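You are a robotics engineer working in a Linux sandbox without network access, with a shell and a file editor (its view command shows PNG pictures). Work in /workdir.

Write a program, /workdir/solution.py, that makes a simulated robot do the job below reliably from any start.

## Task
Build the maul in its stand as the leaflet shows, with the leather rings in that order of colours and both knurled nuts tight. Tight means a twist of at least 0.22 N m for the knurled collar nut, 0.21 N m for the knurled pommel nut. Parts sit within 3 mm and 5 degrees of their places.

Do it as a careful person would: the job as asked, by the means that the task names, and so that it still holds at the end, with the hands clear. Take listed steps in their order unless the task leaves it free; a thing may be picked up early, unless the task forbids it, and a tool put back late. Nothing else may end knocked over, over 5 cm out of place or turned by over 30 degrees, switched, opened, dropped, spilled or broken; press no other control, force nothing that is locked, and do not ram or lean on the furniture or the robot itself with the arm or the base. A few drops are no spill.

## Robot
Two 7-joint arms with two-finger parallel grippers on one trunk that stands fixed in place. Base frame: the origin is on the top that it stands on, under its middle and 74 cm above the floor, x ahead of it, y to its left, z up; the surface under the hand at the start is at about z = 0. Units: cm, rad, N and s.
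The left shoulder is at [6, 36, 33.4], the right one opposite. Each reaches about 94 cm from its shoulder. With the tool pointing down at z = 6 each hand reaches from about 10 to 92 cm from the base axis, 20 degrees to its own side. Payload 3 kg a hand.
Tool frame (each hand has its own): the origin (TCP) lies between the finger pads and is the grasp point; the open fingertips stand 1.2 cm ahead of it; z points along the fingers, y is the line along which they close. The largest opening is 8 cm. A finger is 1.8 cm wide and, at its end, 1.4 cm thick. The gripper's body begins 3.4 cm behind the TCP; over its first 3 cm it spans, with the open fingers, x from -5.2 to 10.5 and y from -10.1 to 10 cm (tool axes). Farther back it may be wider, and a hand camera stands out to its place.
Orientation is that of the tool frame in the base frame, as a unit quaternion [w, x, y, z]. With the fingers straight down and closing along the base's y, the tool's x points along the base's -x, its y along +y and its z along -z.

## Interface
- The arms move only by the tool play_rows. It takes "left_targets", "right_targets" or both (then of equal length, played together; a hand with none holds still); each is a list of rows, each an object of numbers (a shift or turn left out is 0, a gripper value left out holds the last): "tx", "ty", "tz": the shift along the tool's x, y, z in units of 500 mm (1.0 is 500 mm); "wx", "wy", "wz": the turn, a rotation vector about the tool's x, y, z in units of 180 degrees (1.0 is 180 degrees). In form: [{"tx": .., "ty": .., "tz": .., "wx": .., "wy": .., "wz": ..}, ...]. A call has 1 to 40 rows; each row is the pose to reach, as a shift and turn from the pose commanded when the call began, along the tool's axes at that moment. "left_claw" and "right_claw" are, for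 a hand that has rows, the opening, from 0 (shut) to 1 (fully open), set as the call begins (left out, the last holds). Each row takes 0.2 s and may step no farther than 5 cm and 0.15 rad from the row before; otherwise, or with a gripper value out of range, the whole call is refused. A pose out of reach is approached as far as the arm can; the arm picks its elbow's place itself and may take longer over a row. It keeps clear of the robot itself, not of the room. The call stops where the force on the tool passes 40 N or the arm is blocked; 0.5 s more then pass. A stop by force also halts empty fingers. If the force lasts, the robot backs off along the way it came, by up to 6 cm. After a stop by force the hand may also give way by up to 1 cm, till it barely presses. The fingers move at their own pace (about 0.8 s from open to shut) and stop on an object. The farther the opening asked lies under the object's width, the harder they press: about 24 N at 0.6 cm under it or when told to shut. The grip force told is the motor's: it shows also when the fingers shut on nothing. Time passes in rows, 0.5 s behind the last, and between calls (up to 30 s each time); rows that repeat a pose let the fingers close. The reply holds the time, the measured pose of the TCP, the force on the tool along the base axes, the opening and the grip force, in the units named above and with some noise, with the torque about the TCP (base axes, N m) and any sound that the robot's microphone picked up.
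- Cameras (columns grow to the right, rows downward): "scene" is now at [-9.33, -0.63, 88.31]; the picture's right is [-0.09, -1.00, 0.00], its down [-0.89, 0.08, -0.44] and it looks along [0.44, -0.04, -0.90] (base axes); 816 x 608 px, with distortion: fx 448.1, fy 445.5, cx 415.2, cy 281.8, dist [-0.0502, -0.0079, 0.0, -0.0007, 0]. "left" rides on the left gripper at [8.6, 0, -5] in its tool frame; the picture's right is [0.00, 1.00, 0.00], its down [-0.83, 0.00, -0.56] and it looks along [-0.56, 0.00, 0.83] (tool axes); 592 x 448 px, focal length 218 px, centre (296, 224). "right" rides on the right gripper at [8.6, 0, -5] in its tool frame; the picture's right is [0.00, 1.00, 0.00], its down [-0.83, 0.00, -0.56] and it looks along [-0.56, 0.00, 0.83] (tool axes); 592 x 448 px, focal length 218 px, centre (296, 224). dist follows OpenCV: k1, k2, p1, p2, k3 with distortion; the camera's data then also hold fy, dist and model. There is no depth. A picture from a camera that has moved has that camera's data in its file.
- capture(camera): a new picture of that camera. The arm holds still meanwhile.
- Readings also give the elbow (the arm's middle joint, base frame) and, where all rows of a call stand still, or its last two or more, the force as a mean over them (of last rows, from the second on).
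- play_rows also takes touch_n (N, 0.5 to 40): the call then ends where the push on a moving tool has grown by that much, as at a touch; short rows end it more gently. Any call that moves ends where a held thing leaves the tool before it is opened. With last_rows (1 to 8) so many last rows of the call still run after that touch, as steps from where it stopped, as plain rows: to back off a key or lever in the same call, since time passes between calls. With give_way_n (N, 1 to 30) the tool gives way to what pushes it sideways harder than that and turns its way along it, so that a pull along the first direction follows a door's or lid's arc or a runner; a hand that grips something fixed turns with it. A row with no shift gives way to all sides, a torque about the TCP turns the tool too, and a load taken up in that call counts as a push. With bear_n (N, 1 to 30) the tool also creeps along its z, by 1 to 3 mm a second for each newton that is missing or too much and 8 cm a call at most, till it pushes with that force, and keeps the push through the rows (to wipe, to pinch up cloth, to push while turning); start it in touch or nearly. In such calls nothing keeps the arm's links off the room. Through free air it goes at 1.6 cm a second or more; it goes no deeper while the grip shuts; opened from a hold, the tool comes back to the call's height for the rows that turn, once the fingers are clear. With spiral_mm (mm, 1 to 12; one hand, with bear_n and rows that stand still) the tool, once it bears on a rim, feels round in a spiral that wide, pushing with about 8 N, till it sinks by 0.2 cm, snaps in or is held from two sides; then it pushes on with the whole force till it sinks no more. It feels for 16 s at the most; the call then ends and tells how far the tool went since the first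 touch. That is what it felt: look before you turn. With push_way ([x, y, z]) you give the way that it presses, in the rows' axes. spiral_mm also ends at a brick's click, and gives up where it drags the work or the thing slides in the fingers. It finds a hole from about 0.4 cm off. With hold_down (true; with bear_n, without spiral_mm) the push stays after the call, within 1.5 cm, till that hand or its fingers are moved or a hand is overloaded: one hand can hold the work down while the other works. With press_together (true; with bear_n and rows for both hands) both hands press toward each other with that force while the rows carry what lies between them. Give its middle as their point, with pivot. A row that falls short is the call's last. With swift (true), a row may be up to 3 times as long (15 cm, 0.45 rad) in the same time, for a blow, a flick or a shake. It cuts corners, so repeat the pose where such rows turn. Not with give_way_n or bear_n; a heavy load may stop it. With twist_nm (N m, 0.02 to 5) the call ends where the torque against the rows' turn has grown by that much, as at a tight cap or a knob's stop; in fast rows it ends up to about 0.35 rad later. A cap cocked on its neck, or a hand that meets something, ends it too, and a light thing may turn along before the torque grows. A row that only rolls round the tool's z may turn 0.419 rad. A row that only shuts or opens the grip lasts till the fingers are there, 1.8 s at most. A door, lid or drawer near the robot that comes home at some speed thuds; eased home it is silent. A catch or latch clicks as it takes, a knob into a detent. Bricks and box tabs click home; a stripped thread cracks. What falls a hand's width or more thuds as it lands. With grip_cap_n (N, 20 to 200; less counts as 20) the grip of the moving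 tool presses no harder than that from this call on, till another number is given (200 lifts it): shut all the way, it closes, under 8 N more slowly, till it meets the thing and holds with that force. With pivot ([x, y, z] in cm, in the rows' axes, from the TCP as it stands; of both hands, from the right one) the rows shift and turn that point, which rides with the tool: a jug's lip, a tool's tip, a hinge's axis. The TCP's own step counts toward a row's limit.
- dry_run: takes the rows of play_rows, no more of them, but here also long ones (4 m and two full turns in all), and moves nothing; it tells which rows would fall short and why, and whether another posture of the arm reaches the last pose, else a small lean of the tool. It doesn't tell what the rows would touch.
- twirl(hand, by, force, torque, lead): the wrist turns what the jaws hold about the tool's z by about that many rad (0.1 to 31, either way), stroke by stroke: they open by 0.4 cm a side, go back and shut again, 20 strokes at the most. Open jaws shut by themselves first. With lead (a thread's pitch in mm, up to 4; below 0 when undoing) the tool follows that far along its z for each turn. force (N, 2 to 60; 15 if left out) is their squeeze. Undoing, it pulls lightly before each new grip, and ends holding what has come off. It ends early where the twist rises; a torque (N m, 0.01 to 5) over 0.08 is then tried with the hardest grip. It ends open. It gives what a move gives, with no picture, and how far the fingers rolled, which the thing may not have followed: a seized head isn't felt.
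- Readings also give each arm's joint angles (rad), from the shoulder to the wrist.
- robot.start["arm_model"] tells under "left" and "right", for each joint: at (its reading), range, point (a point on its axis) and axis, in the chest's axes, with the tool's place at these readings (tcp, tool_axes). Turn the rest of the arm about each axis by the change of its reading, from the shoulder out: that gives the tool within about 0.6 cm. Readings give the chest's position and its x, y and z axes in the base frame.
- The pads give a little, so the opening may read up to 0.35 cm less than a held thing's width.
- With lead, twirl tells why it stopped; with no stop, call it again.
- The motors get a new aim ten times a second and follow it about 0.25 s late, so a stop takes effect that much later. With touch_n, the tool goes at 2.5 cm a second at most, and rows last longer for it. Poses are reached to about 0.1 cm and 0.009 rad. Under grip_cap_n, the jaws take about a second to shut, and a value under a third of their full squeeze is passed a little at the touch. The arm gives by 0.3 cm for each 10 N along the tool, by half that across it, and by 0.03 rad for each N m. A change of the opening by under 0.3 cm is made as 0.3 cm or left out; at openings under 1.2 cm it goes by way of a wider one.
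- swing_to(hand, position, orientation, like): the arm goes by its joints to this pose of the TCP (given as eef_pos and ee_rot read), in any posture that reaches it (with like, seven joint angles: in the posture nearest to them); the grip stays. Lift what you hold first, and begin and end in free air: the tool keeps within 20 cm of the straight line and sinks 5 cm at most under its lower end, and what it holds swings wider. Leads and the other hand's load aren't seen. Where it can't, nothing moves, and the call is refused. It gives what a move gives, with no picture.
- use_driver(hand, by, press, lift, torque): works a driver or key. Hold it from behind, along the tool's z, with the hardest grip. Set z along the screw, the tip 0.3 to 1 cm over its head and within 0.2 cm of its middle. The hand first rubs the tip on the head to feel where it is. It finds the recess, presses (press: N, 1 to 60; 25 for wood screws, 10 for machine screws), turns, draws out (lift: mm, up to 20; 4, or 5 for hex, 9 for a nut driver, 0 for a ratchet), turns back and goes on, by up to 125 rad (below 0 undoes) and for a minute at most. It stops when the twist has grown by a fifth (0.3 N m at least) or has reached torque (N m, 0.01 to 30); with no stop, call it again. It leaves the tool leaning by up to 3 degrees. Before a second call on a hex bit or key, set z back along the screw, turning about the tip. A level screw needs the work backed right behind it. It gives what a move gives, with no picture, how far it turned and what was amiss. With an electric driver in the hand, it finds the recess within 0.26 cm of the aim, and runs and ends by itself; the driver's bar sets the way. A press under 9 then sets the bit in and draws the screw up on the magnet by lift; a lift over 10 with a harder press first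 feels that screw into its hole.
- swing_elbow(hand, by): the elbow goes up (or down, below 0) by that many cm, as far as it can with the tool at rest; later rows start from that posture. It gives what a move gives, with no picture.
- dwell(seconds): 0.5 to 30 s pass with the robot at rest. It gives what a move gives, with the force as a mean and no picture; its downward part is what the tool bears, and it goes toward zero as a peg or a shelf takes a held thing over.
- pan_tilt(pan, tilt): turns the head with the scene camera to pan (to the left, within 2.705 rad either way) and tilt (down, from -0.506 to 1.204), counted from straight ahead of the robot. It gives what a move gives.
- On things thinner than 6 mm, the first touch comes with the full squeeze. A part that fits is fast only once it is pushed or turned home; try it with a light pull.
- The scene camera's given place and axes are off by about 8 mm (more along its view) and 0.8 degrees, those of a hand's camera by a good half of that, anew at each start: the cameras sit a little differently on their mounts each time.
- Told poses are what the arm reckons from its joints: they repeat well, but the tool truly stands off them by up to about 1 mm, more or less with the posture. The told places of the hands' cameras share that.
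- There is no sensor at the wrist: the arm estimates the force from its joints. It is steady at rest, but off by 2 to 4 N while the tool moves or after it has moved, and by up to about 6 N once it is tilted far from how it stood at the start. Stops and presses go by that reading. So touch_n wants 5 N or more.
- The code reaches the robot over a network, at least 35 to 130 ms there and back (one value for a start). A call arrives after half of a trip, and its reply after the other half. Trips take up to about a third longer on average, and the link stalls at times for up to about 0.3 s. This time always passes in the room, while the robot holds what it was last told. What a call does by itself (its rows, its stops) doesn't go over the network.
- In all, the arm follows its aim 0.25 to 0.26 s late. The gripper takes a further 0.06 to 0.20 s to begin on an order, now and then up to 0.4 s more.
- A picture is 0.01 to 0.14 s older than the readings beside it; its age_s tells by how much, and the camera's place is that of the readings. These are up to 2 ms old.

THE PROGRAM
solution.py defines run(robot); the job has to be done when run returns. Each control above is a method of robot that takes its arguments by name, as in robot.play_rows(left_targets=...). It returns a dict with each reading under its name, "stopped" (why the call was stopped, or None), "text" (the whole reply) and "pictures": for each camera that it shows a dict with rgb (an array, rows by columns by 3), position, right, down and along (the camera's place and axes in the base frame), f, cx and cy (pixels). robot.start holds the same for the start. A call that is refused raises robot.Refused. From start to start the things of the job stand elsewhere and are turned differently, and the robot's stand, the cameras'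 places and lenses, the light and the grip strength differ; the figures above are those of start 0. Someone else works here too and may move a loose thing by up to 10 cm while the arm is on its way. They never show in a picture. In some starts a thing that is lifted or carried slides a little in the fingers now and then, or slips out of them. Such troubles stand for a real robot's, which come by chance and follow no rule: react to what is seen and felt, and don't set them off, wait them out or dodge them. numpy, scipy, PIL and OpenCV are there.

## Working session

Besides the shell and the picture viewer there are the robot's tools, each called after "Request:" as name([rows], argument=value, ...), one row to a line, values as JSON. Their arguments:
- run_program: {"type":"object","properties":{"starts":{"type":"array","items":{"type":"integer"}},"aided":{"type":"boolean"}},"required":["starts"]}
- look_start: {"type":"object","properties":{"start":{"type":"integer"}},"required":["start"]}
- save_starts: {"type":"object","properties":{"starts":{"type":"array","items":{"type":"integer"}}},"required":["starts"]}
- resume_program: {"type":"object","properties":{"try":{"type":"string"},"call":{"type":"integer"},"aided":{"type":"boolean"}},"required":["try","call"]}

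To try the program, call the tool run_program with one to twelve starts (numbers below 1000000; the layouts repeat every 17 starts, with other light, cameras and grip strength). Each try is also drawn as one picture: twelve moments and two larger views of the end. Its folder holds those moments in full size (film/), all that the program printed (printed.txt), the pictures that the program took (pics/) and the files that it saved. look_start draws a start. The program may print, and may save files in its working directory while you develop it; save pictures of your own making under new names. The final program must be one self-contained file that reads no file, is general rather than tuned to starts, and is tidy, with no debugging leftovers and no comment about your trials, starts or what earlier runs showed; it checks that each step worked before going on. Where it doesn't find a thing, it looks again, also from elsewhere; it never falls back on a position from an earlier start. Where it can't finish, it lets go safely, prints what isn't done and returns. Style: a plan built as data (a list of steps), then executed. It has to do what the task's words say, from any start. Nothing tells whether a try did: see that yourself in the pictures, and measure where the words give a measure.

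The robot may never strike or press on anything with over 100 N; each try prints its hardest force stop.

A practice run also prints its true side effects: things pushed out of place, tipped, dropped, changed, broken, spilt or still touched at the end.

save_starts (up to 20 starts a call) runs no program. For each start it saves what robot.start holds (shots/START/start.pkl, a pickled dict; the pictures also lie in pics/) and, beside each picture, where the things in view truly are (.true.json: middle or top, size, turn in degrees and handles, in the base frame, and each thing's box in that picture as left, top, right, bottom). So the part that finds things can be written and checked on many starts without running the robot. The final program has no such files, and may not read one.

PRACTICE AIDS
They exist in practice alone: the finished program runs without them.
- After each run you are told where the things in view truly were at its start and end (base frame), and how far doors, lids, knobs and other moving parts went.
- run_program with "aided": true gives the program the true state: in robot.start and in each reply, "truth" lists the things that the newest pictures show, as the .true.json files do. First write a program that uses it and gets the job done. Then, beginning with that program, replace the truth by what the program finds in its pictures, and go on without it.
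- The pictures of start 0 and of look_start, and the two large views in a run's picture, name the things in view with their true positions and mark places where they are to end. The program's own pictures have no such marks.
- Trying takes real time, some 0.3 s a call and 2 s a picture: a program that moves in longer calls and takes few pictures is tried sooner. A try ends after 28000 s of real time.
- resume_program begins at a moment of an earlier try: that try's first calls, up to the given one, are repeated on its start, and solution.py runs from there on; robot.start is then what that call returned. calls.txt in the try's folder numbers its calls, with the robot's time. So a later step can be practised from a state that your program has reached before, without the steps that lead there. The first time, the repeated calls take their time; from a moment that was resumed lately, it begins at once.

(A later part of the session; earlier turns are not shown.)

```bash
cd /workdir && cat src/f_job.py
```

```text
# ---------------------------------------------------------------- the job

SEARCH = np.array([(0, 0), (0, 0), (1, 0), (-1, 0), (0, 1), (0, -1)])


class Job:
    """Carries out the steps of the plan and recovers from what goes wrong."""

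    def __init__(self, robot):
        self.bench = Bench(robot)
        self.arm = None      # the arm at work
        self.way_out = []    # poses that lead its hand back into free air
        self.gripped = None  # its load as it lay in the fingers when they had just shut
        self.offered = None  # the last step whose part got as far as the stand

    # Holding a part

    def holds(self, part):
        """Whether the fingers stand as far apart as the part is wide."""
        width = 2 * part.profile[-1 if part is CORE else 0][0]
        return -0.35 < self.arm.width - width < 0.2

    def check_hold(self):
        if not self.holds(self.gripped.part):
            raise Retry(f"the {self.gripped.part.name} has slipped out of the fingers")

    def inspect_hold(self, standing=False):
        """Look how the held part lies in the fingers now; gives the view."""
        arm, part = self.arm, self.gripped.part
        view = arm.look()
        self.check_hold()
        arm.load = self.gripped
        arm.hold(part, *find_held(view, part, *arm.load_pose, arm.pos, arm.axes, standing))
        return view

    def stand_upright(self, target, twist=0.0):
        """Bring the held part's foot to a target, with the part plumb and twisted about its axis."""
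        arm, (foot, axes) = self.arm, self.arm.load_pose
        turn = rot(twist * UP) @ righting(axes[:, 2])
        arm.reach(target + turn @ (arm.aim[0] - foot), turn @ arm.aim[1])

    def lower(self, target, lowest, force, pace=0.4):
        """Bring the held part's foot to a target and sink it till it meets something; the height it reaches."""
        arm = self.arm
        arm.reach(target - arm.axes @ arm.load.foot)
        arm.line(arm.aim[0] + (lowest - target[2]) * UP, pace=pace, touch_n=force)
        self.check_hold()
        return arm.load_pose[0][2]

    def let_go(self):
        self.arm.grip(self.arm.load.part.opening)
        self.arm.load = None

    def back_out(self):
        while self.way_out:
            self.arm.line(*self.way_out.pop())

    def close_on(self, thing, grasp):
        arm, part = self.arm, thing.part
        self.bench.upset.add(part)
        if not arm.line(*grasp, pace=0.5, touch_n=7):
            self.bench.give_up_on(thing, f"the fingers met something on their way to the {part.name}")
        arm.grip(0)
        if not self.holds(part):
            arm.grip(part.opening)
            self.bench.give_up_on(thing, f"the fingers missed the {part.name}")
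        self.bench.forget(thing)

    def pick(self, thing):
        """Take a loose part off the bench; true if it is held so that it can go onto the maul."""
        bench, part = self.bench, thing.part
        self.arm, path = arm, path = bench.approach(thing)
        for number, half in ((0, 13), (2, 6)):
            arm.reach(*path[number], opening=part.opening)
            self.way_out = [path[0]]
            expected, thing = thing, bench.confirm(arm.look(), thing, half)
            turn = rot(thing.lies * (thing.yaw - expected.yaw) * UP)
            path = [(thing.foot + turn @ (pos - expected.foot), turn @ axes) for pos, axes in path]
            if not arm.can_follow(path[2:], part.opening, [thing]):
                raise Retry(f"the way to the {part.name} is not clear")
        arm.reach(*path[2])
        self.way_out = [path[0]]
        self.close_on(thing, path[4])
        closing = arm.axes[:, 1]
        thing.yaw += thing.lies * wrap(bearing(closing) + np.pi / 2 - thing.yaw, np.pi)
        foot, axes = thing.pose
        arm.hold(part, foot - closing * (closing @ (foot - arm.pos)), axes)
        self.gripped = arm.load
        self.inspect_hold(standing=True)
        self.gripped = arm.load
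        self.back_out()
        self.check_hold()
        return arm.axes[2, 2] < -0.99 and arm in bench.builders and not thing.fall

    def put_down(self):
        """Set the held part down on a free spot, as upright as the hand can turn it, to be taken afresh."""
        arm, bench, part = self.arm, self.bench, self.gripped.part
        self.inspect_hold()
        plumb = np.arctan2(-arm.load.axes[0, 2], -arm.load.axes[2, 2])
        tilt = np.clip(plumb, *((-1.1, 0.75) if part is HEAD else (-0.85, 0.5)))
        lean = abs(plumb - tilt)
        rest = part.radius * np.sin(lean) + part.height * max(-np.cos(lean), 0)
        for spot in bench.free_spots(part):
            paths = [[(at(spot, rest + z) - axes @ arm.load.foot, axes) for z in (12, 6, 0.2)]
                     for axes in (tool_axes(yaw, tilt) for yaw in YAWS)]
            if bench.take_up([(arm, paths, 0)], part.opening):
                break
        else:
            raise Retry(f"there is no place to put the {part.name} down")
        self.way_out = [arm.aim]
        self.inspect_hold()
        if not lean:
            self.stand_upright(at(spot, 2))
        if self.lower(at(spot, rest + 2), rest - 1.3, 6, pace=0.2) < rest - 1.0:
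            raise Retry(f"the {part.name} has not met the bench")
        thing = Sighting(part, at(arm.load_pose[0], 0), 1.0)
        self.let_go()
        bench.note(bench.loose + [thing])
        if not lean:
            bench.upset.discard(part)
        self.back_out()
        return thing

    def raise_core(self, thing):
        """Stand the fallen core up on its foot."""
        bench = self.bench
        view = bench.look_down_on(thing.foot + 8 * heading(thing.yaw), bench.hands)
        thing = bench.confirm(view, thing, 8) if view else thing
        self.arm, path = arm, path = bench.approach(thing)
        arm.reach(*path[2], opening=CORE.opening)
        self.way_out = [path[0]]
        self.close_on(thing, path[4])
        if arm.follow(path[5:-1]):
            self.way_out = [path[-1]]
            arm.line(arm.aim[0] - 1.3 * UP, pace=0.4, touch_n=6)
        arm.grip(CORE.opening)
        self.back_out()
        return Sighting(CORE, thing.foot - FOOT_ACROSS / 2 * heading(thing.yaw), 1.0)

    def fetch(self, part):
        """Get a part into a hand that points straight down, by way of a handier spot if need be."""
        thing = self.bench.locate(part)
        if part is CORE and thing.lies:
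            thing = self.raise_core(thing)
            self.bench.note(self.bench.loose + [thing])
        if not (self.pick(thing) or self.pick(self.put_down())):
            raise Retry(f"the {part.name} cannot be taken from straight above")

    def bring(self, step, heights, yaws):
        """Carry the held part over the stand, to the first of the given heights of its foot."""
        arm, part, self.offered = self.arm, step.part, step
        paths = [[(at(arm.axis, z + part.grip), tool_axes(yaw)) for z in heights] for yaw in yaws]
        facing_leaflet = np.maximum(np.cos(yaws), 0)
        chosen = self.bench.take_up([(arm, paths, -facing_leaflet)], part.opening, [*MAUL, "stand"])
        if not chosen:
            raise Retry(f"the {arm.name} hand cannot bring the {part.name} over the stand")
        self.way_out = [paths[chosen[1]][0]]

    def release(self, step):
        self.let_go()
        self.bench.note_maul(step.top)
        self.way_out = [(at(self.arm.pos, 26.5), self.arm.aim[1])]
        self.back_out()
        if not sits_at(self.arm.look(), step.part, at(self.arm.axis, step.seat), self.bench.leaflet):
            raise Retry(f"the {step.part.name} is not seen in its place")

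    def is_done(self, step):
        """Whether a part that was last held near the stand is in its place after all, as seen from two sides."""
        self.bench.note_maul(step.top)
        for side in (np.pi / 2, -np.pi / 2):
            paths = [[(at(self.bench.stand, 27.5), tool_axes(side + turn))] for turn in np.linspace(-1.2, 1.2, 9)]
            arm, _ = self.bench.take_up([(arm, paths, 0) for arm in self.bench.builders]) or (None, None)
            if arm and sits_at(arm.look(), step.part, at(arm.axis, step.seat), self.bench.leaflet):
                return True
        self.offered = None
        return False

    def close_in_on_nut(self, step, paths_for):
        """Bring an open hand to the start of a way to work a nut; the way's number, or None."""
        chosen = self.bench.take_up([(arm, paths_for(arm), 0) for arm in self.bench.builders], step.part.opening, MAUL)
        if chosen:
            self.arm = chosen[0]
            self.arm.grip(step.part.opening)
            return chosen[1]
        return None

    def measure_gap(self, step):
        """How high a nut stands over its seat, as seen from the nearest pose on the way out."""
        self.arm.reach(*self.way_out[-1])
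        height = find_gap(self.arm.look(), step.part, at(self.arm.axis, step.seat))
        if height is None:
            raise Retry(f"the {step.part.name} is not seen on the rod")
        return height

    def judge_nut(self, step, firm):
        if self.measure_gap(step) > 0.25:
            raise Retry(f"the {step.part.name} has not come down to its seat")
        if not firm:
            print(f"The {step.part.name} is wrung with the hardest grip, but a twist of {step.twist} N m was not felt.")
        self.back_out()

    # The steps

    def look_around(self, step):
        self.bench.prepare()

    def make_room(self, step):
        """Move aside the parts that lie too close to the stand."""
        for _ in self.bench.wanted:
            thing = next(filter(self.bench.will_be_hemmed_in, self.bench.loose), None)
            if thing is None:
                return
            self.pick(thing)
            self.put_down()

    def insert(self, step):
        """Stand the core's hexagonal foot in the socket."""
        def askew(axes):
            return wrap(bearing(axes[:, 0]) - np.pi / 2, np.pi / 3)

        self.fetch(step.part)
        arm = self.arm
        self.bench.note_maul(0)
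        self.bring(step, (11, 6, step.seat), np.arange(6) * np.pi / 3 - askew(tool_axes(0) @ arm.load.axes))
        socket = find_axis(self.inspect_hold(), stand_outline(), arm.axis)
        for nudge in 0.09 * SEARCH:
            above = at(socket[:2] + nudge, SOCKET_TOP + 0.9)
            self.stand_upright(above, -askew(arm.load_pose[1]))
            self.inspect_hold()
            if self.lower(above, step.seat - 0.3, 6) < step.seat + 0.35:
                return self.release(step)
            arm.reach(arm.aim[0] + 1.2 * UP)
            self.inspect_hold()
        raise Retry("the core's foot does not enter the socket")

    def thread(self, step):
        """Pass a part over the tip of the rod, as far down as the hand can follow, and let it go."""
        part = step.part
        hover = ROD_TIP + 1.0 + (part.grip + 5) * part.radius / (8.6 - part.radius)
        lowest = max(step.seat - 0.2, ROD_TIP - 2.3 - part.grip)
        self.fetch(part)
        self.bring(step, (hover, ROD_TIP, lowest), YAWS)
        arm = self.arm
        for nudge in 0.15 * SEARCH:
            view, (foot, axes) = self.inspect_hold(), arm.load_pose
            if axes[2, 2] < np.cos(0.12) or gap(foot, arm.pos) > 0.6:
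                raise Retry(f"the {part.name} has slid in the fingers")
            tip = find_axis(view, tip_outline(view.eye - arm.axis, ROD_TIP), arm.axis)
            if self.lower(at(tip[:2] + nudge, ROD_TIP + 0.6), lowest, 5) < max(ROD_TIP - 1, (ROD_TIP + step.seat) / 2):
                return self.release(step)
            arm.reach(*self.way_out[0])
        raise Retry(f"the {part.name} does not go over the rod")

    def tighten_from_the_side(self, step):
        """Run a nut with the rod through it down in long strokes, then wring it in short ones until it holds."""
        part, lead = step.part, step.pitch / (2 * np.pi)

        def pose(arm, yaw, turn=0.0, out=0.0, rise=0.0):
            return at(arm.axis - out * heading(yaw), step.seat + 1.7 + rise - turn * lead), tool_axes(yaw - turn, 0.96)

        for span in (2.4, 1.6, 1.0):
            number = self.close_in_on_nut(step, lambda arm: [
                [pose(arm, yaw, 0, out, 3.5) for out in (9, 4.5, 0)]
                + [pose(arm, yaw, turn) for turn in np.linspace(0, span, 9)] for yaw in YAWS])
            if number is not None:
                break
        else:
            raise Retry(f"no hand can get at the {part.name} on the rod")
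        arm, yaw = self.arm, YAWS[number]
        self.way_out = [arm.aim, pose(arm, yaw, rise=3.5)]

        def turn_to(goal, **options):
            now = wrap(yaw - bearing(arm.aim[1][:, 1]) + np.pi / 2 - span / 2) + span / 2
            if abs(goal - now) > 0.01:
                turns = np.linspace(now, goal, int(abs(goal - now) / 0.14) + 2)
                arm.follow([pose(arm, yaw, turn) for turn in [*turns[1:], goal]], **options)

        def stroke(start, turn):
            """Grip at one angle, turn clockwise and open; the twist that the nut held at the end of the turn."""
            turn_to(start)
            arm.grip(0)
            gripped = self.holds(part)
            w0 = arm.width  # DEV
            if gripped:
                turn_to(start + turn, twist_nm=0.9)
            loaded = arm.moment[2]
            w1 = arm.width  # DEV
            arm.grip(part.opening)
            twist = loaded - arm.moment[2]
            print("stroke", round(turn, 2), "twist", round(twist, 2), round(start, 2), w0, w1)  # DEV
            turn_to(0)
            if not gripped:
                raise Retry(f"the fingers missed the {part.name}")
            return twist

        for _ in range(5):
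            left = self.measure_gap(step) / lead
            arm.reach(*pose(arm, yaw), pace=1.5)
            strokes = int(np.ceil((left - 3) / span))
            if left < 5.5 or any(stroke(0, (left - 3) / strokes) > step.twist + 0.1 for _ in range(strokes)):
                break
        # The fingers bite best on the rising flank of a knurl, so the short strokes begin at staggered angles.
        wrung = (stroke(count % 4 * 0.13, 0.35) for count in range(60))
        self.judge_nut(step, list(islice((twist for twist in wrung if twist > step.twist + 0.05), 3)))

    def tighten_from_above(self, step):
        """Twirl a cap nut down its thread until the wrist has twice felt more than the twist asked for."""
        part, lead, firm = step.part, step.pitch / (2 * np.pi), 0
        number = self.close_in_on_nut(step, lambda arm: [
            [(at(arm.axis, step.seat + 5), tool_axes(yaw))]
            + [(at(arm.axis, step.seat + part.grip), tool_axes(yaw - turn)) for turn in np.linspace(0, 2.4, 5)]
            for yaw in YAWS])
        if number is None:
            raise Retry(f"no hand can get at the {part.name} on the rod")
        arm = self.arm
        self.way_out = [arm.aim]
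        for _ in range(9):
            height = max(self.measure_gap(step), 0)
            arm.reach(at(arm.axis, step.seat + height + part.grip), pace=1.5)
            try:
                reply = arm.send("twirl", hand=arm.name, by=min(height / lead + 3, 15), force=60,
                                 torque=step.twist + 0.06, lead=10 * step.pitch)
            finally:
                arm.aim = arm.pos, tool_axes(bearing(-arm.axes[:, 0]))
                self.way_out = [(at(arm.axis, step.seat + 5), arm.aim[1])]
            arm.grip(part.opening)
            firm += "twist" in (reply["stopped"] or "")
            if firm == 2:
                break
        self.judge_nut(step, firm)

    # Running the plan

    def recover(self):
        """Get back to free air with empty fingers."""
        self.back_out()
        if self.arm and self.arm.load:
            if self.holds(self.gripped.part):
                self.put_down()
            else:
                self.arm.load = None
                self.bench.survey([])

    def carry_out(self, step):
        """Try a step until it has worked; false if it keeps failing."""
        for _ in range(12):
            try:
                self.recover()
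                if self.offered is not step or not self.is_done(step):
                    getattr(self, step.action)(step)
            except Retry as trouble:
                print(f"{trouble}; trying again")
                continue
            if step.adds_part:
                self.bench.wanted.remove(step.part)
                self.bench.upset.discard(step.part)
            return True
        return False

    def finish(self):
        """Put down whatever is still held and take both hands away."""
        for _ in range(3):
            try:
                self.recover()
                for arm in self.bench.arms:
                    self.bench.park(arm)
                return
            except Retry as trouble:
                print(f"{trouble}; trying again")
```

```bash
cd /workdir && cat src/e_job.py src/c_arm.py
```

```text
# ---------------------------------------------------------------- the bench

YAWS = np.radians(np.arange(0, 360, 15))
MAUL = ("rod", "handle", "head")


def box(origin, low, high):
    return solid(origin, 0, [(sign * axis, corner) for sign, corner in ((-1, low), (1, high)) for axis in np.eye(3)])


def board(edge, yaw, right, left):
    """A leaflet that leans back from its lower edge, with all that lies behind it."""
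    return solid(edge, yaw, [((-0.866, 0, 0.5), (-0.8, 0, 0)), (UP, 27.3 * UP),
                             ((0, -1, 0), (0, right, 0)), ((0, 1, 0), (0, left, 0))])


def grasp_choices(thing):
    """Groups of ways to take a part, the best first, as a standoff and the hand's yaws and tilts.

    The hand stays as upright as it can, but leans over a toppled part so as to be able to turn it up."""
    if not thing.fall:
        steep = [-0.78, 0.7, -1.0] if thing.part is HEAD else [-0.78]
        groups = [(13.5, [0]), (8, [0, 0.26, -0.26]), (8, [0.5, -0.5]), (8, steep)]
        return [(standoff, list(product(YAWS, tilts))) for standoff, tilts in groups]
    if not thing.lies:
        return [(8, list(product(YAWS, tilts))) for tilts in ([-0.78, 0.45], [-0.26, 0, 0.26])]
    ahead, back = thing.yaw, thing.yaw + np.pi
    groups = [[(ahead, -0.78), (back, 0.45)], [(ahead, -0.5), (back, 0.26)], [(ahead, 0), (back, 0)]]
    if thing.part is CORE:
        return [(8, [(*way, inset) for way in ways for inset in (1.6, 4.6, 7.6)]) for ways in groups]
    askew = [yaw + turn for yaw in (ahead, back) for turn in (0, 0.3, -0.3)]
    return [(8, ways) for ways in groups + [list(product(askew, [0, 0.26, -0.26, 0.45, -0.5, -0.78]))]]


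def grasp_path(thing, standoff, yaw, tilt=0.0, inset=1.6):
    """A straight approach to a part; a tilted hand takes it with the fingertips, a toppled part inset from its top."""
    part, (foot, own), axes = thing.part, thing.pose, tool_axes(yaw, tilt)
    point = foot + own[:, 2] * (max(part.height / 2, part.height - inset) if thing.fall else part.grip)
    height = max(point[2], 1.2 * np.cos(tilt) + 0.9 * abs(np.sin(tilt)) + 0.13)
    grasp = at(point, height) - np.clip(tilt, -0.5, 0.5) * heading(yaw)
    path = [(grasp - back * axes[:, 2], axes) for back in (standoff, 7.5, 4.5, 2, 0)]
    if part is CORE and thing.lies:
        # It goes on to raise the tip about the edge of the foot, and to back off.
        edge, hinge = at(foot, 0), np.cross(heading(thing.yaw), UP)
        path += [(edge + turn @ (grasp - edge), turn @ axes)
                 for turn in rot(np.linspace(0, thing.fall, 24)[:, None] * hinge)]
        path.append((path[-1][0] - 6 * path[-1][1][:, 2], path[-1][1]))
    return path


class Bench:
    """What is known of the stand, the loose parts and the room, and the ways of finding out."""

    def __init__(self, robot):
        self.room = Room()
        readings = dict(robot.start)
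        self.arms = left, right = [Arm(robot, readings, name, self.room) for name in ("left", "right")]
        left.other, right.other = right, left
        self.builders = []  # the arms that can work over the stand
        self.scene_mount = np.zeros(6)
        self.stand = self.leaflet = None
        self.stack_top = 0.0
        self.loose = []
        self.mistaken = []  # places where no part could be had after all
        self.upset = set()  # parts that may have toppled
        self.wanted = [step.part for step in PLAN if step.adds_part]
        self.room.posts["mast foot"] = (0, 0, 5.2, 9)
        self.room.solids["mast bracket"] = box((0, 0), (-10, -2.7, 9), (7.3, 2.7, 11))
        self.room.solids["mast"] = solid((0, 0), 0, [((1, 0, 0.2), (1.5, 0, 11)), ((-1, 0, -0.2), (-2, 0, 11)),
                                                     ((0, 1, 0), (0, 1.7, 0)), ((0, -1, 0), (0, -1.7, 0))])

    # Choosing and moving an arm

    def park(self, arm):
        """Turn an arm as far away from the bench as the walls allow."""
        if arm.is_parked:
            return
        places = [(turn * np.sign(arm.chain.shoulder[1]), reach) for turn in np.linspace(0, 2, 9) for reach in (42, 58)]
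        poses = [(at(arm.chain.shoulder + reach * heading(turn), 42), tool_axes(turn)) for turn, reach in places]
        bias = np.abs(places) @ [2, 0.05]
        for _, number, posture in arm.rank([[pose] for pose in poses], bias=bias, seeds=1)[:4]:
            if arm.swing(posture, poses[number]):
                break
        arm.parking = arm.joints

    def take_up(self, options, opening=None, ignore=(), seeds=10):
        """Bring a hand to the start of the best tool path that it can really follow.

        Options are (arm, paths, bias); the answer is the arm and the path's number, or None."""
        ranked = [(merit - 0.3 * arm.is_parked, arm, paths[number], number, posture) for arm, paths, bias in options
                  for merit, number, posture in arm.rank(paths, opening, ignore, bias, seeds)]
        tried = []
        for _, arm, path, number, posture in sorted(ranked, key=lambda option: -option[0]):
            if len(tried) < 6 and all(np.abs(posture - other).max() > 0.4 for other in tried):
                tried.append(posture)
                self.park(arm.other)
                if arm.swing(posture, path[0]) and (len(path) == 1 or arm.can_follow(path, opening, ignore)):
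                    return arm, number
        return None

    def look_down_on(self, spot, arms, yaws=YAWS[::2]):
        """A hand camera's view of a spot on the bench, or None if no hand gets there."""
        paths = [[(at(spot - back * heading(yaw), 29.5), tool_axes(yaw))] for yaw in yaws for back in (7, 1, 15, -4)]
        chosen = self.take_up([(arm, paths, np.tile([1, 0.5, 0, -0.5], len(yaws))) for arm in arms])
        return chosen and chosen[0].look()

    # Getting to know the room

    def scene_view(self, spot):
        """The head camera's view toward a spot, with both arms out of the way."""
        for arm in self.arms:
            self.park(arm)
        arm.send("pan_tilt", pan=bearing(spot - [-10, 0, 0]), tilt=1.1)
        return View(arm.send("capture", camera="scene")["pictures"]["scene"], self.scene_mount)

    def set_walls(self, ahead, right):
        self.room.solids["wall ahead"] = solid((ahead, 0), 0, [((-1, 0, 0), (0, 0, 0))])
        self.room.solids["wall on the right"] = solid((0, right), 0, [((0, 1, 0), (0, 0, 0))])

    def prepare(self):
        """Find the stand, calibrate all cameras on it, and map the bench."""
        for arm in self.arms:
            arm.reach(at(arm.pos, max(arm.pos[2], 36)), opening=8)
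        extent = np.concatenate([arm.chain.place(arm.balls, arm.joints)[0] for arm in self.arms])
        self.set_walls(max(58, extent[:, 0].max() + 6), min(-68, extent[:, 1].min() - 6))
        self.room.solids["unseen parts"] = box((0, 0), (-10, -200, 0), (200, 200, 22))
        self.room.solids["leaflet"] = box((0, 0), (46, -200, 0), (200, 200, 27.3))
        for side in (10, 40, -20):
            spot = np.array([32.0, side, 0])
            seen = find_stand(self.scene_view(spot), spot, (25, 60))
            if self.calibrate_from_afar(self.arms[0], spot if seen is None else seen):
                break
        else:
            raise Retry("the stand was not found")
        self.stand = self.arms[0].axis
        self.set_walls(self.stand[0] + 36.5, self.stand[1] - 109)
        self.room.solids["stand"] = box(self.stand, (-3.4, -5.8, 0), (3.4, 5.8, SOCKET_TOP))
        self.room.solids["next leaflet"] = board(self.stand + [14.5, 0, 0], 0, -200, -52)
        self.arms[1].parking = None
        self.calibrate_from_afar(self.arms[1], self.stand)
        scene = self.scene_view(self.stand)
        mount, _, quality = calibrate([scene], self.scene_mount, self.stand, 8.0, known=True)
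        self.scene_mount = mount if quality > 0.75 else self.scene_mount
        scene.correct(self.scene_mount)
        leaflets = (find_leaflet(view, self.stand) for view in [scene, *self.arms[0].views])
        self.leaflet = next(filter(None, leaflets), None)
        if self.leaflet is None:
            raise Retry("the leaflet was not found")
        self.room.solids["leaflet"] = board(self.leaflet.edge, self.leaflet.yaw, -22, 22)
        self.survey(self.wanted, scene)
        del self.room.solids["unseen parts"]
        self.builders = [arm for arm in self.hands[::-1] if self.calibrate_from_close(arm)]
        if not self.builders:
            raise Retry("no hand gets a close view of the stand")

    @property
    def hands(self):
        """The arms whose cameras are calibrated."""
        return [arm for arm in self.arms if arm.axis is not None]

    def calibrate_from_afar(self, arm, guess):
        """View the stand from all sides; its place and the camera's mount both follow from the views."""
        facing, arm.views = bearing(guess - arm.chain.shoulder), []
        for turn, aside in ((0, 0), (1.5, 9), (3.0, -9), (-1.5, 9), (-0.5, -9)):
            yaws = facing + turn + np.array([-0.5, -0.25, 0, 0.25, 0.5])
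            view = self.look_down_on(guess + aside * heading(facing + turn + np.pi / 2), [arm], yaws)
            if view and not arm.views and self.stand is None:
                guess = find_stand(view, guess, 22)
                if guess is None:
                    return False
            if view and view.shows(placed(stand_outline(), guess)[0]).all():
                arm.views.append(view)
        return len(arm.views) > 1 and self.accept_calibration(arm, guess, 2.5, 0.9)

    def calibrate_from_close(self, arm):
        """Add views from as near as the work will be done; true if the arm can work over the stand."""
        yaws, count = YAWS, len(arm.views)
        for _ in range(2):
            paths = [[(at(arm.axis + 2 * heading(yaw), z), tool_axes(yaw)) for z in (28, 21, 14, 8)] for yaw in yaws]
            chosen = self.take_up([(arm, paths, 0)])
            if chosen:
                arm.reach(*paths[chosen[1]][-1])
                arm.views.append(arm.look())
                arm.reach(*paths[chosen[1]][0])
                yaws = yaws[chosen[1]] + np.pi + np.linspace(-1, 1, 9)
        return len(arm.views) > count and self.accept_calibration(arm, arm.axis, 0.6, 0.75)

    @staticmethod
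    def accept_calibration(arm, guess, leeway, least):
        mount, axis, quality = calibrate(arm.views, arm.mount, guess, leeway)
        if quality > least:
            arm.mount, arm.axis = mount, axis
        return quality > least

    # Keeping track of the parts

    def note_maul(self, top):
        """Keep the arms clear of the maul, whose stack has grown to a height; 0 for an empty stand."""
        self.stack_top = top
        for name, radius, height in zip(MAUL, (0.7, 1.95, 2.7), (ROD_TIP * (top > 0), top, min(top, 9))):
            self.room.posts[name] = (*self.stand[:2], radius, height)

    def note(self, things):
        self.loose = things
        self.room.posts = {name: post for name, post in self.room.posts.items() if isinstance(name, str)}
        for thing in things:
            self.room.posts[thing] = (*thing.foot[:2], thing.size[0] + 0.15, thing.size[1])

    def forget(self, thing):
        self.note([other for other in self.loose if other is not thing])

    def is_behind_maul(self, eye, thing):
        ray = np.linspace(thing.foot + thing.size[1] * UP, eye, 200)
        return ((np.hypot(*(ray - self.stand).T[:2]) < 1.2) & (ray[:, 2] < self.stack_top + 0.5)).any()

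    def scan(self, view, centre, half):
        """Note the parts that a view shows around a place, and give them."""
        close = np.linalg.norm(view.eye - centre) < 30
        parts, least = dict.fromkeys(self.wanted), 0.48 if close else 0.55
        seen = [thing for thing in find_parts(view, parts, self.upset, centre, half, self.leaflet, least)
                if (np.abs(thing.foot - self.stand)[:2] > [4.3, 6.7]).any() and gap(thing.foot, (0, 0)) > 6
                and not self.is_behind_maul(view.eye, thing)
                and (close or all(gap(thing.foot, place) > 1.5 for place in self.mistaken))]
        self.note(seen + [old for old in self.loose if all(gap(old.foot, new.foot) > 3 for new in seen)])
        return seen

    def missing(self, parts):
        return any(parts.count(part) > sum(thing.part is part for thing in self.loose) for part in parts)

    def survey(self, parts, scene=None):
        """Look for parts all over the bench: from the head, and where that fails from the hands."""
        self.scan(scene or self.scene_view(self.stand), self.stand + [-1, -3, 0], (38, 46))
        for spot in self.stand + [(x, y, 0) for x in (-20, 0, 18) for y in (28, 0, -28)]:
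            if not self.missing(parts):
                return
            view = self.look_down_on(spot, self.hands)
            if view:
                self.scan(view, spot, 20)

    def locate(self, part):
        if self.missing([part]):
            self.survey([part])
        if self.missing([part]):
            self.mistaken.clear()
            self.upset.add(part)
            raise Retry(f"no {part.name} is to be seen")
        return max((thing for thing in self.loose if thing.part is part), key=lambda thing: thing.score)

    def give_up_on(self, thing, reason):
        self.forget(thing)
        self.mistaken.append(thing.foot)
        raise Retry(reason)

    def confirm(self, view, thing, half):
        """A part's exact place as a close view shows it; its neighbours are noted anew."""
        for seen in self.scan(view, thing.foot, half):
            turn = wrap(seen.yaw - thing.yaw, thing.part.period)
            if (seen.part is thing.part and seen.fall == thing.fall and gap(seen.foot, thing.foot) < 1.2
                    and abs(turn) * seen.lies < 0.3):
                seen.yaw = thing.yaw + turn
                sharpen(view, seen)
                return seen
        return self.give_up_on(thing, f"the {thing.part.name} is not where it was seen")

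    def approach(self, thing):
        """Bring a hand to the start of a way to grasp a part; the arm and that way."""
        for standoff, ways in grasp_choices(thing):
            paths, bias = [grasp_path(thing, standoff, *way) for way in ways], -3 * np.abs(ways)[:, 1]
            options = [(arm, paths, bias + 6 * (arm in self.builders)) for arm in self.hands]
            chosen = self.take_up(options, thing.part.opening, [thing], seeds=40)
            if chosen:
                return chosen[0], paths[chosen[1]]
        return self.give_up_on(thing, f"no hand can get at the {thing.part.name}")

    def is_handy(self, thing):
        """Whether a hand that builds could take a part from straight above."""
        paths = [grasp_path(thing, 8, yaw) for yaw in YAWS]
        return any(merit > 2 for arm in self.builders for merit, _, _ in arm.rank(paths, thing.part.opening, [thing]))

    def will_be_hemmed_in(self, thing):
        """Whether the maul, by the time that a part is wanted, would keep the hands from it."""
        if gap(thing.foot, self.stand) > 12 or thing.part is CORE:
            return False
        self.note_maul(max(step.seat for step in PLAN if step.part is thing.part))
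        handy = not thing.fall and self.is_handy(thing)
        self.note_maul(0)
        return not handy

    def free_spots(self, part):
        """Places beside the stand with room to put a part down and take it again, the best first."""
        spots = level_grid(self.stand - 5 * heading(0), (12, 28), 4.0).reshape(-1, 3)
        room = self.room.gaps(spots[:, None] + UP, np.zeros(1))
        away = np.linalg.norm(spots - self.stand, axis=1)
        reach = np.min([np.linalg.norm((spots - arm.chain.shoulder)[:, :2], axis=1) for arm in self.arms], 0)
        merit = np.minimum(room, 6) - 0.1 * np.abs(away - 15) + 0.2 * np.minimum(reach, 38)
        for i in np.argsort(-merit):
            if room[i] > part.radius + 2 and away[i] > 12 and self.is_handy(Sighting(part, spots[i], 1.0)):
                yield spots[i]

# ---------------------------------------------------------------- moving an arm


class Retry(Exception):
    """A step went wrong in a way that a fresh attempt may cure."""


@dataclass
class Load:
    """A part between the fingers, with its foot and its axes in the tool's axes."""

    part: Part
    foot: np.ndarray
    axes: np.ndarray

    @property
    def balls(self):
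        heights = np.arange(min(self.part.height / 2, 1.5), self.part.height, 1.5)
        return [(*(self.foot + z * self.axes[:, 2]), max(self.part.radius, 2.0 * (z < 2))) for z in heights]


class Arm:
    """One arm: its readings, the pose last commanded, and motions that are checked before they run."""

    SELF_MARGIN = 2.5  # nearer than this to the robot's own body, the controller may refuse
    FINGER = [(0.4, 0.7, 0.5, 0.8), (-0.4, 0.7, 0.5, 0.8), (0, 1, -0.9, 1.2), (0, 1.7, -2.4, 1.4)]
    CAMERA = [(9.2, 0, -5.8, 2.0), (6.2, 0, -7.7, 1.6), (3.8, 0, -8.8, 1.6)]

    def __init__(self, robot, readings, name, room):
        self.robot, self.readings, self.name, self.room = robot, readings, name, room
        self.chain = Chain(readings["arm_model"][name], np.array(readings["chest position"]),
                           np.array(readings["chest axes"]))
        self.balls = self.chain.body()
        self.rng = np.random.default_rng(0)
        self.aim = self.pos, self.axes
        self.other = None
        self.parking = None  # the posture in which it keeps out of the other arm's way
        self.visited = []    # postures that its swings have passed through
        self.load = None
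        self.views = []      # its camera's views of the stand
        self.mount = np.zeros(6)
        self.axis = None     # where this arm reckons the middle of the stand to be

    @property
    def pos(self):
        return np.array(self.readings[self.name + "_eef_pos"], float)

    @property
    def axes(self):
        return Rotation.from_quat(np.roll(self.readings[self.name + "_ee_rot"], -1)).as_matrix()

    @property
    def joints(self):
        return np.array(self.readings[self.name + "_joint angles"], float)

    @property
    def width(self):
        return self.readings[self.name + "_width"]

    @property
    def moment(self):
        return np.array(self.readings[self.name + "_moment"], float)

    @property
    def is_parked(self):
        return self.parking is not None and np.abs(self.joints - self.parking).max() < 0.3

    @property
    def load_pose(self):
        """The foot and the axes of the held part, in the base frame."""
        return self.pos + self.axes @ self.load.foot, self.axes @ self.load.axes

    def hold(self, part, foot, axes):
        self.load = Load(part, (foot - self.pos) @ self.axes, self.axes.T @ axes)

    def send(self, control, **arguments):
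        try:
            reply = getattr(self.robot, control)(**arguments)
        except self.robot.Refused as refusal:
            raise Retry(f"{control} was refused: {refusal}") from None
        self.readings.update(reply)
        return reply

    def look(self):
        return View(self.send("capture", camera=self.name)["pictures"][self.name], self.mount)

    # Rows

    def rows(self, poses):
        pos, axes = self.aim
        keys = ("tx", "ty", "tz", "wx", "wy", "wz")
        return [dict(zip(keys, map(float, [*((p - pos) @ axes / 50), *(rotvec(axes.T @ a) / np.pi)])))
                for p, a in poses]

    def follow(self, poses, opening=None, **options):
        """Play the poses as rows; true if the last one was reached with no stop."""
        if opening is not None:
            options[self.name + "_claw"] = float(np.clip(opening / 8, 0, 1))
        for first in range(0, len(poses), 40):
            batch = poses[first:first + 40]
            reply = self.send("play_rows", **{self.name + "_targets": self.rows(batch)}, **options)
            pos, axes = batch[-1]
            turned = np.linalg.norm(rotvec(axes.T @ self.axes)) < 0.02
            short = "out of reach" in reply["text"] or np.linalg.norm(pos - self.pos) > 0.8
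            if reply["stopped"] or short or "bear_n" in options:
                self.aim = self.pos, axes if turned else self.axes
                return False
            self.aim = pos, axes
        return True

    def line(self, pos, axes=None, pace=4.0, **options):
        """Move straight to a pose, easing in and out, by at most pace cm a row."""
        start, start_axes = self.aim
        turn = rotvec(start_axes.T @ (start_axes if axes is None else axes))
        count = int(np.ceil(np.pi / 2 * max(np.linalg.norm(pos - start) / pace, np.linalg.norm(turn) / 0.13, 0.1)))
        shares = (1 - np.cos(np.pi * np.arange(1, count + 1) / count)) / 2
        return self.follow([(start + s * (pos - start), start_axes @ rot(s * turn)) for s in [*shares, 1.0]],
                           **options)

    def reach(self, pos, axes=None, **options):
        if not self.line(pos, axes, **options):
            raise Retry(f"the {self.name} hand was held up on its way")

    def grip(self, opening, **options):
        self.follow([self.aim] * 2, opening, **options)

    # Clearance and planning

    def clearance(self, q, opening=None, ignore=(), other=None):
        """Gaps that the arm and its load keep from the room and from the robot itself, in each posture."""
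        half = (self.width if opening is None else opening) / 2
        low = [(x, s * (half + y), z, r) for s in (-1, 1) for x, y, z, r in self.FINGER]
        low += self.load.balls if self.load else []
        balls = self.balls + self.chain.on_tool(self.CAMERA + low)
        link, number = np.array([ball[0] for ball in balls]), np.arange(len(balls))
        centres, radii = self.chain.place(balls, q)
        others = self.other.chain.place(self.other.balls, self.other.joints if other is None else other)
        moving, far, near = link >= 2, link >= 6, link <= 1
        high = moving & (number < len(balls) - len(low))
        return np.array([np.minimum(self.room.gaps(centres[:, moving], radii[moving], ignore),
                                    (centres[:, high, 2] - radii[high]).min(1) + 1.0),
                         np.minimum(ball_gaps(centres[:, moving], radii[moving], *others),
                                    ball_gaps(centres[:, far], radii[far], centres[:, near], radii[near]))])

    def trace(self, q, pos, axes, opening, ignore):
        """Follow tool paths from postures as the controller would: end postures and the worst margins."""
        worst = np.inf
        for step in range(pos.shape[1]):
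            q, miss, agility = self.chain.solve(q, pos[:, step], axes[:, step], 4)
            gaps = np.where(miss < 0.3, self.clearance(q, opening, ignore, self.other.parking), -50)
            worst = np.minimum(worst, [*gaps, self.chain.slack(q), agility])
        return q, worst

    def rank(self, paths, opening=None, ignore=(), bias=0.0, seeds=10):
        """Ways to run the given tool paths, best first, as (merit, path number, first posture)."""
        pos = np.array([[p for p, _ in path] for path in paths])
        axes = np.array([[a for _, a in path] for path in paths])
        number = np.repeat(np.arange(len(paths)), seeds)
        q = self.chain.seeds(pos[:, -1], seeds, self.rng)
        q, miss, _ = self.chain.solve(q, pos[number, -1], axes[number, -1], 30)
        q, number = q[miss < 0.05], number[miss < 0.05]
        if not len(q):
            return []
        q, (room, body, slack, agility) = self.trace(q, pos[number, ::-1], axes[number, ::-1], opening, ignore)
        tightest = np.minimum(room, body - self.SELF_MARGIN)
        merit = (np.minimum(tightest, 1.5) + 0.4 * np.minimum(tightest, 4.0) + 4 * np.minimum(slack, 0.35)
                 + 2 * np.minimum(agility, 0.6) - 0.5 * np.abs(q[:, 4]) - 0.5 * np.abs(wrap(q[:, 2]))
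                 - 0.1 * np.abs(q - self.joints).max(1) + (np.zeros(len(paths)) + bias)[number])
        good = np.flatnonzero((room > 0) & (body > 0.3) & (slack > 0.1) & (agility > 0.08))
        return [(merit[i], number[i], q[i]) for i in good[np.argsort(-merit[good])]]

    def can_follow(self, path, opening=None, ignore=()):
        """Whether the tool path can be run from the present posture."""
        _, (room, body, slack, _) = self.trace(self.joints[None], np.array([[p for p, _ in path]]),
                                               np.array([[a for _, a in path]]), opening, ignore)
        if min(room[0], body[0]) < -0.3 or slack[0] < 0.03:
            return False
        return "every row is in reach" in self.send("dry_run", **{self.name + "_targets": self.rows(path)})["text"]

    def route(self, goal):
        """Postures leading to the goal, found among random ones that keep the hand high and its load upright."""
        ends = np.array([self.joints, goal])
        plumb = self.load.axes[:, 2] if self.load else -UP

        def lean(q):
            return np.arccos(np.clip(self.chain.tool(q)[1][:, 2] @ plumb, -1, 1))

        def margins(q):
            pos, axes = self.chain.tool(q)
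            lowest = pos[:, 2] + np.minimum(axes[:, 2] @ self.load.foot if self.load else 0, -1.5)
            return np.array([*self.clearance(q), lowest])

        def allowed(q):
            from_ends = np.abs(q[:, None] - ends).max(2)
            wanted = np.minimum((at_ends + from_ends).min(2) - 0.4, [[2.5], [1.5 * self.SELF_MARGIN], [5.0]])
            return (margins(q) > wanted).all(0) & (lean(q) < steepest) & (self.chain.slack(q) > 0)

        def free(a, b):
            return allowed(np.linspace(a, b, int(np.abs(a - b).max() / 0.04) + 2)).all()

        at_ends = margins(ends)[:, None]
        steepest = max(0.17 if self.load and self.load.part is CORE else 1.1, lean(ends).max() + 0.1)
        if free(*ends):
            return [goal]
        q = ends[0] + np.clip(self.rng.uniform(-0.25, 1.25, (800, 1)), 0, 1) * (ends[1] - ends[0])
        spread, shake = self.rng.uniform(0, 1, (len(q), 1)), self.rng.normal(0, 0.3, (2, *q.shape))
        pos, axes = self.chain.tool(q + spread * shake[0])
        pos += spread * self.rng.uniform(-0.5, 0.5, spread.shape) * (pos - self.chain.shoulder)
        pos[:, 2] = self.rng.uniform(12 + (self.load.part.grip if self.load else 0), 48, len(q))
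        q = self.chain.solve(q + spread * shake[1], pos, righting(axes @ plumb) @ axes, 10)[0]
        q = np.array([*q, *self.visited[-20:]])
        return find_way(np.concatenate([ends, q[allowed(q)]]), free)

    def swing(self, goal, pose=None):
        """Travel by the joints to a posture, in legs short enough to keep to the route; true if there is a way."""
        stops = [self.joints]
        for posture in self.route(goal):
            for legs in range(1, 8):
                way = self.chain.tool(np.linspace(stops[-1], posture, 2 * legs + 1))[0]
                bulge = way[1::2] - (way[:-1:2] + way[2::2]) / 2
                if np.linalg.norm(bulge, axis=1).max() < 9 and bulge[:, 2].min() > -3:
                    break
            stops += list(np.linspace(stops[-1], posture, legs + 1)[1:])
        self.visited += stops[:-1]
        for posture in stops[1:]:
            pos, axes = pose if pose is not None and posture is stops[-1] else self.chain.tool(posture)
            orientation = np.roll(Rotation.from_matrix(axes).as_quat(), 1)
            try:
                reply = self.send("swing_to", hand=self.name, position=pos.tolist(),
                                  orientation=orientation.tolist(), like=posture.tolist())
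            except Retry:
                return False
            if reply["stopped"] or np.linalg.norm(self.pos - pos) > 1.0:
                self.aim = self.pos, self.axes
                raise Retry(f"the {self.name} arm was stopped on its way: {reply['stopped'] or 'it fell short'}")
            self.aim = pos, axes
        return len(stops) > 1
```

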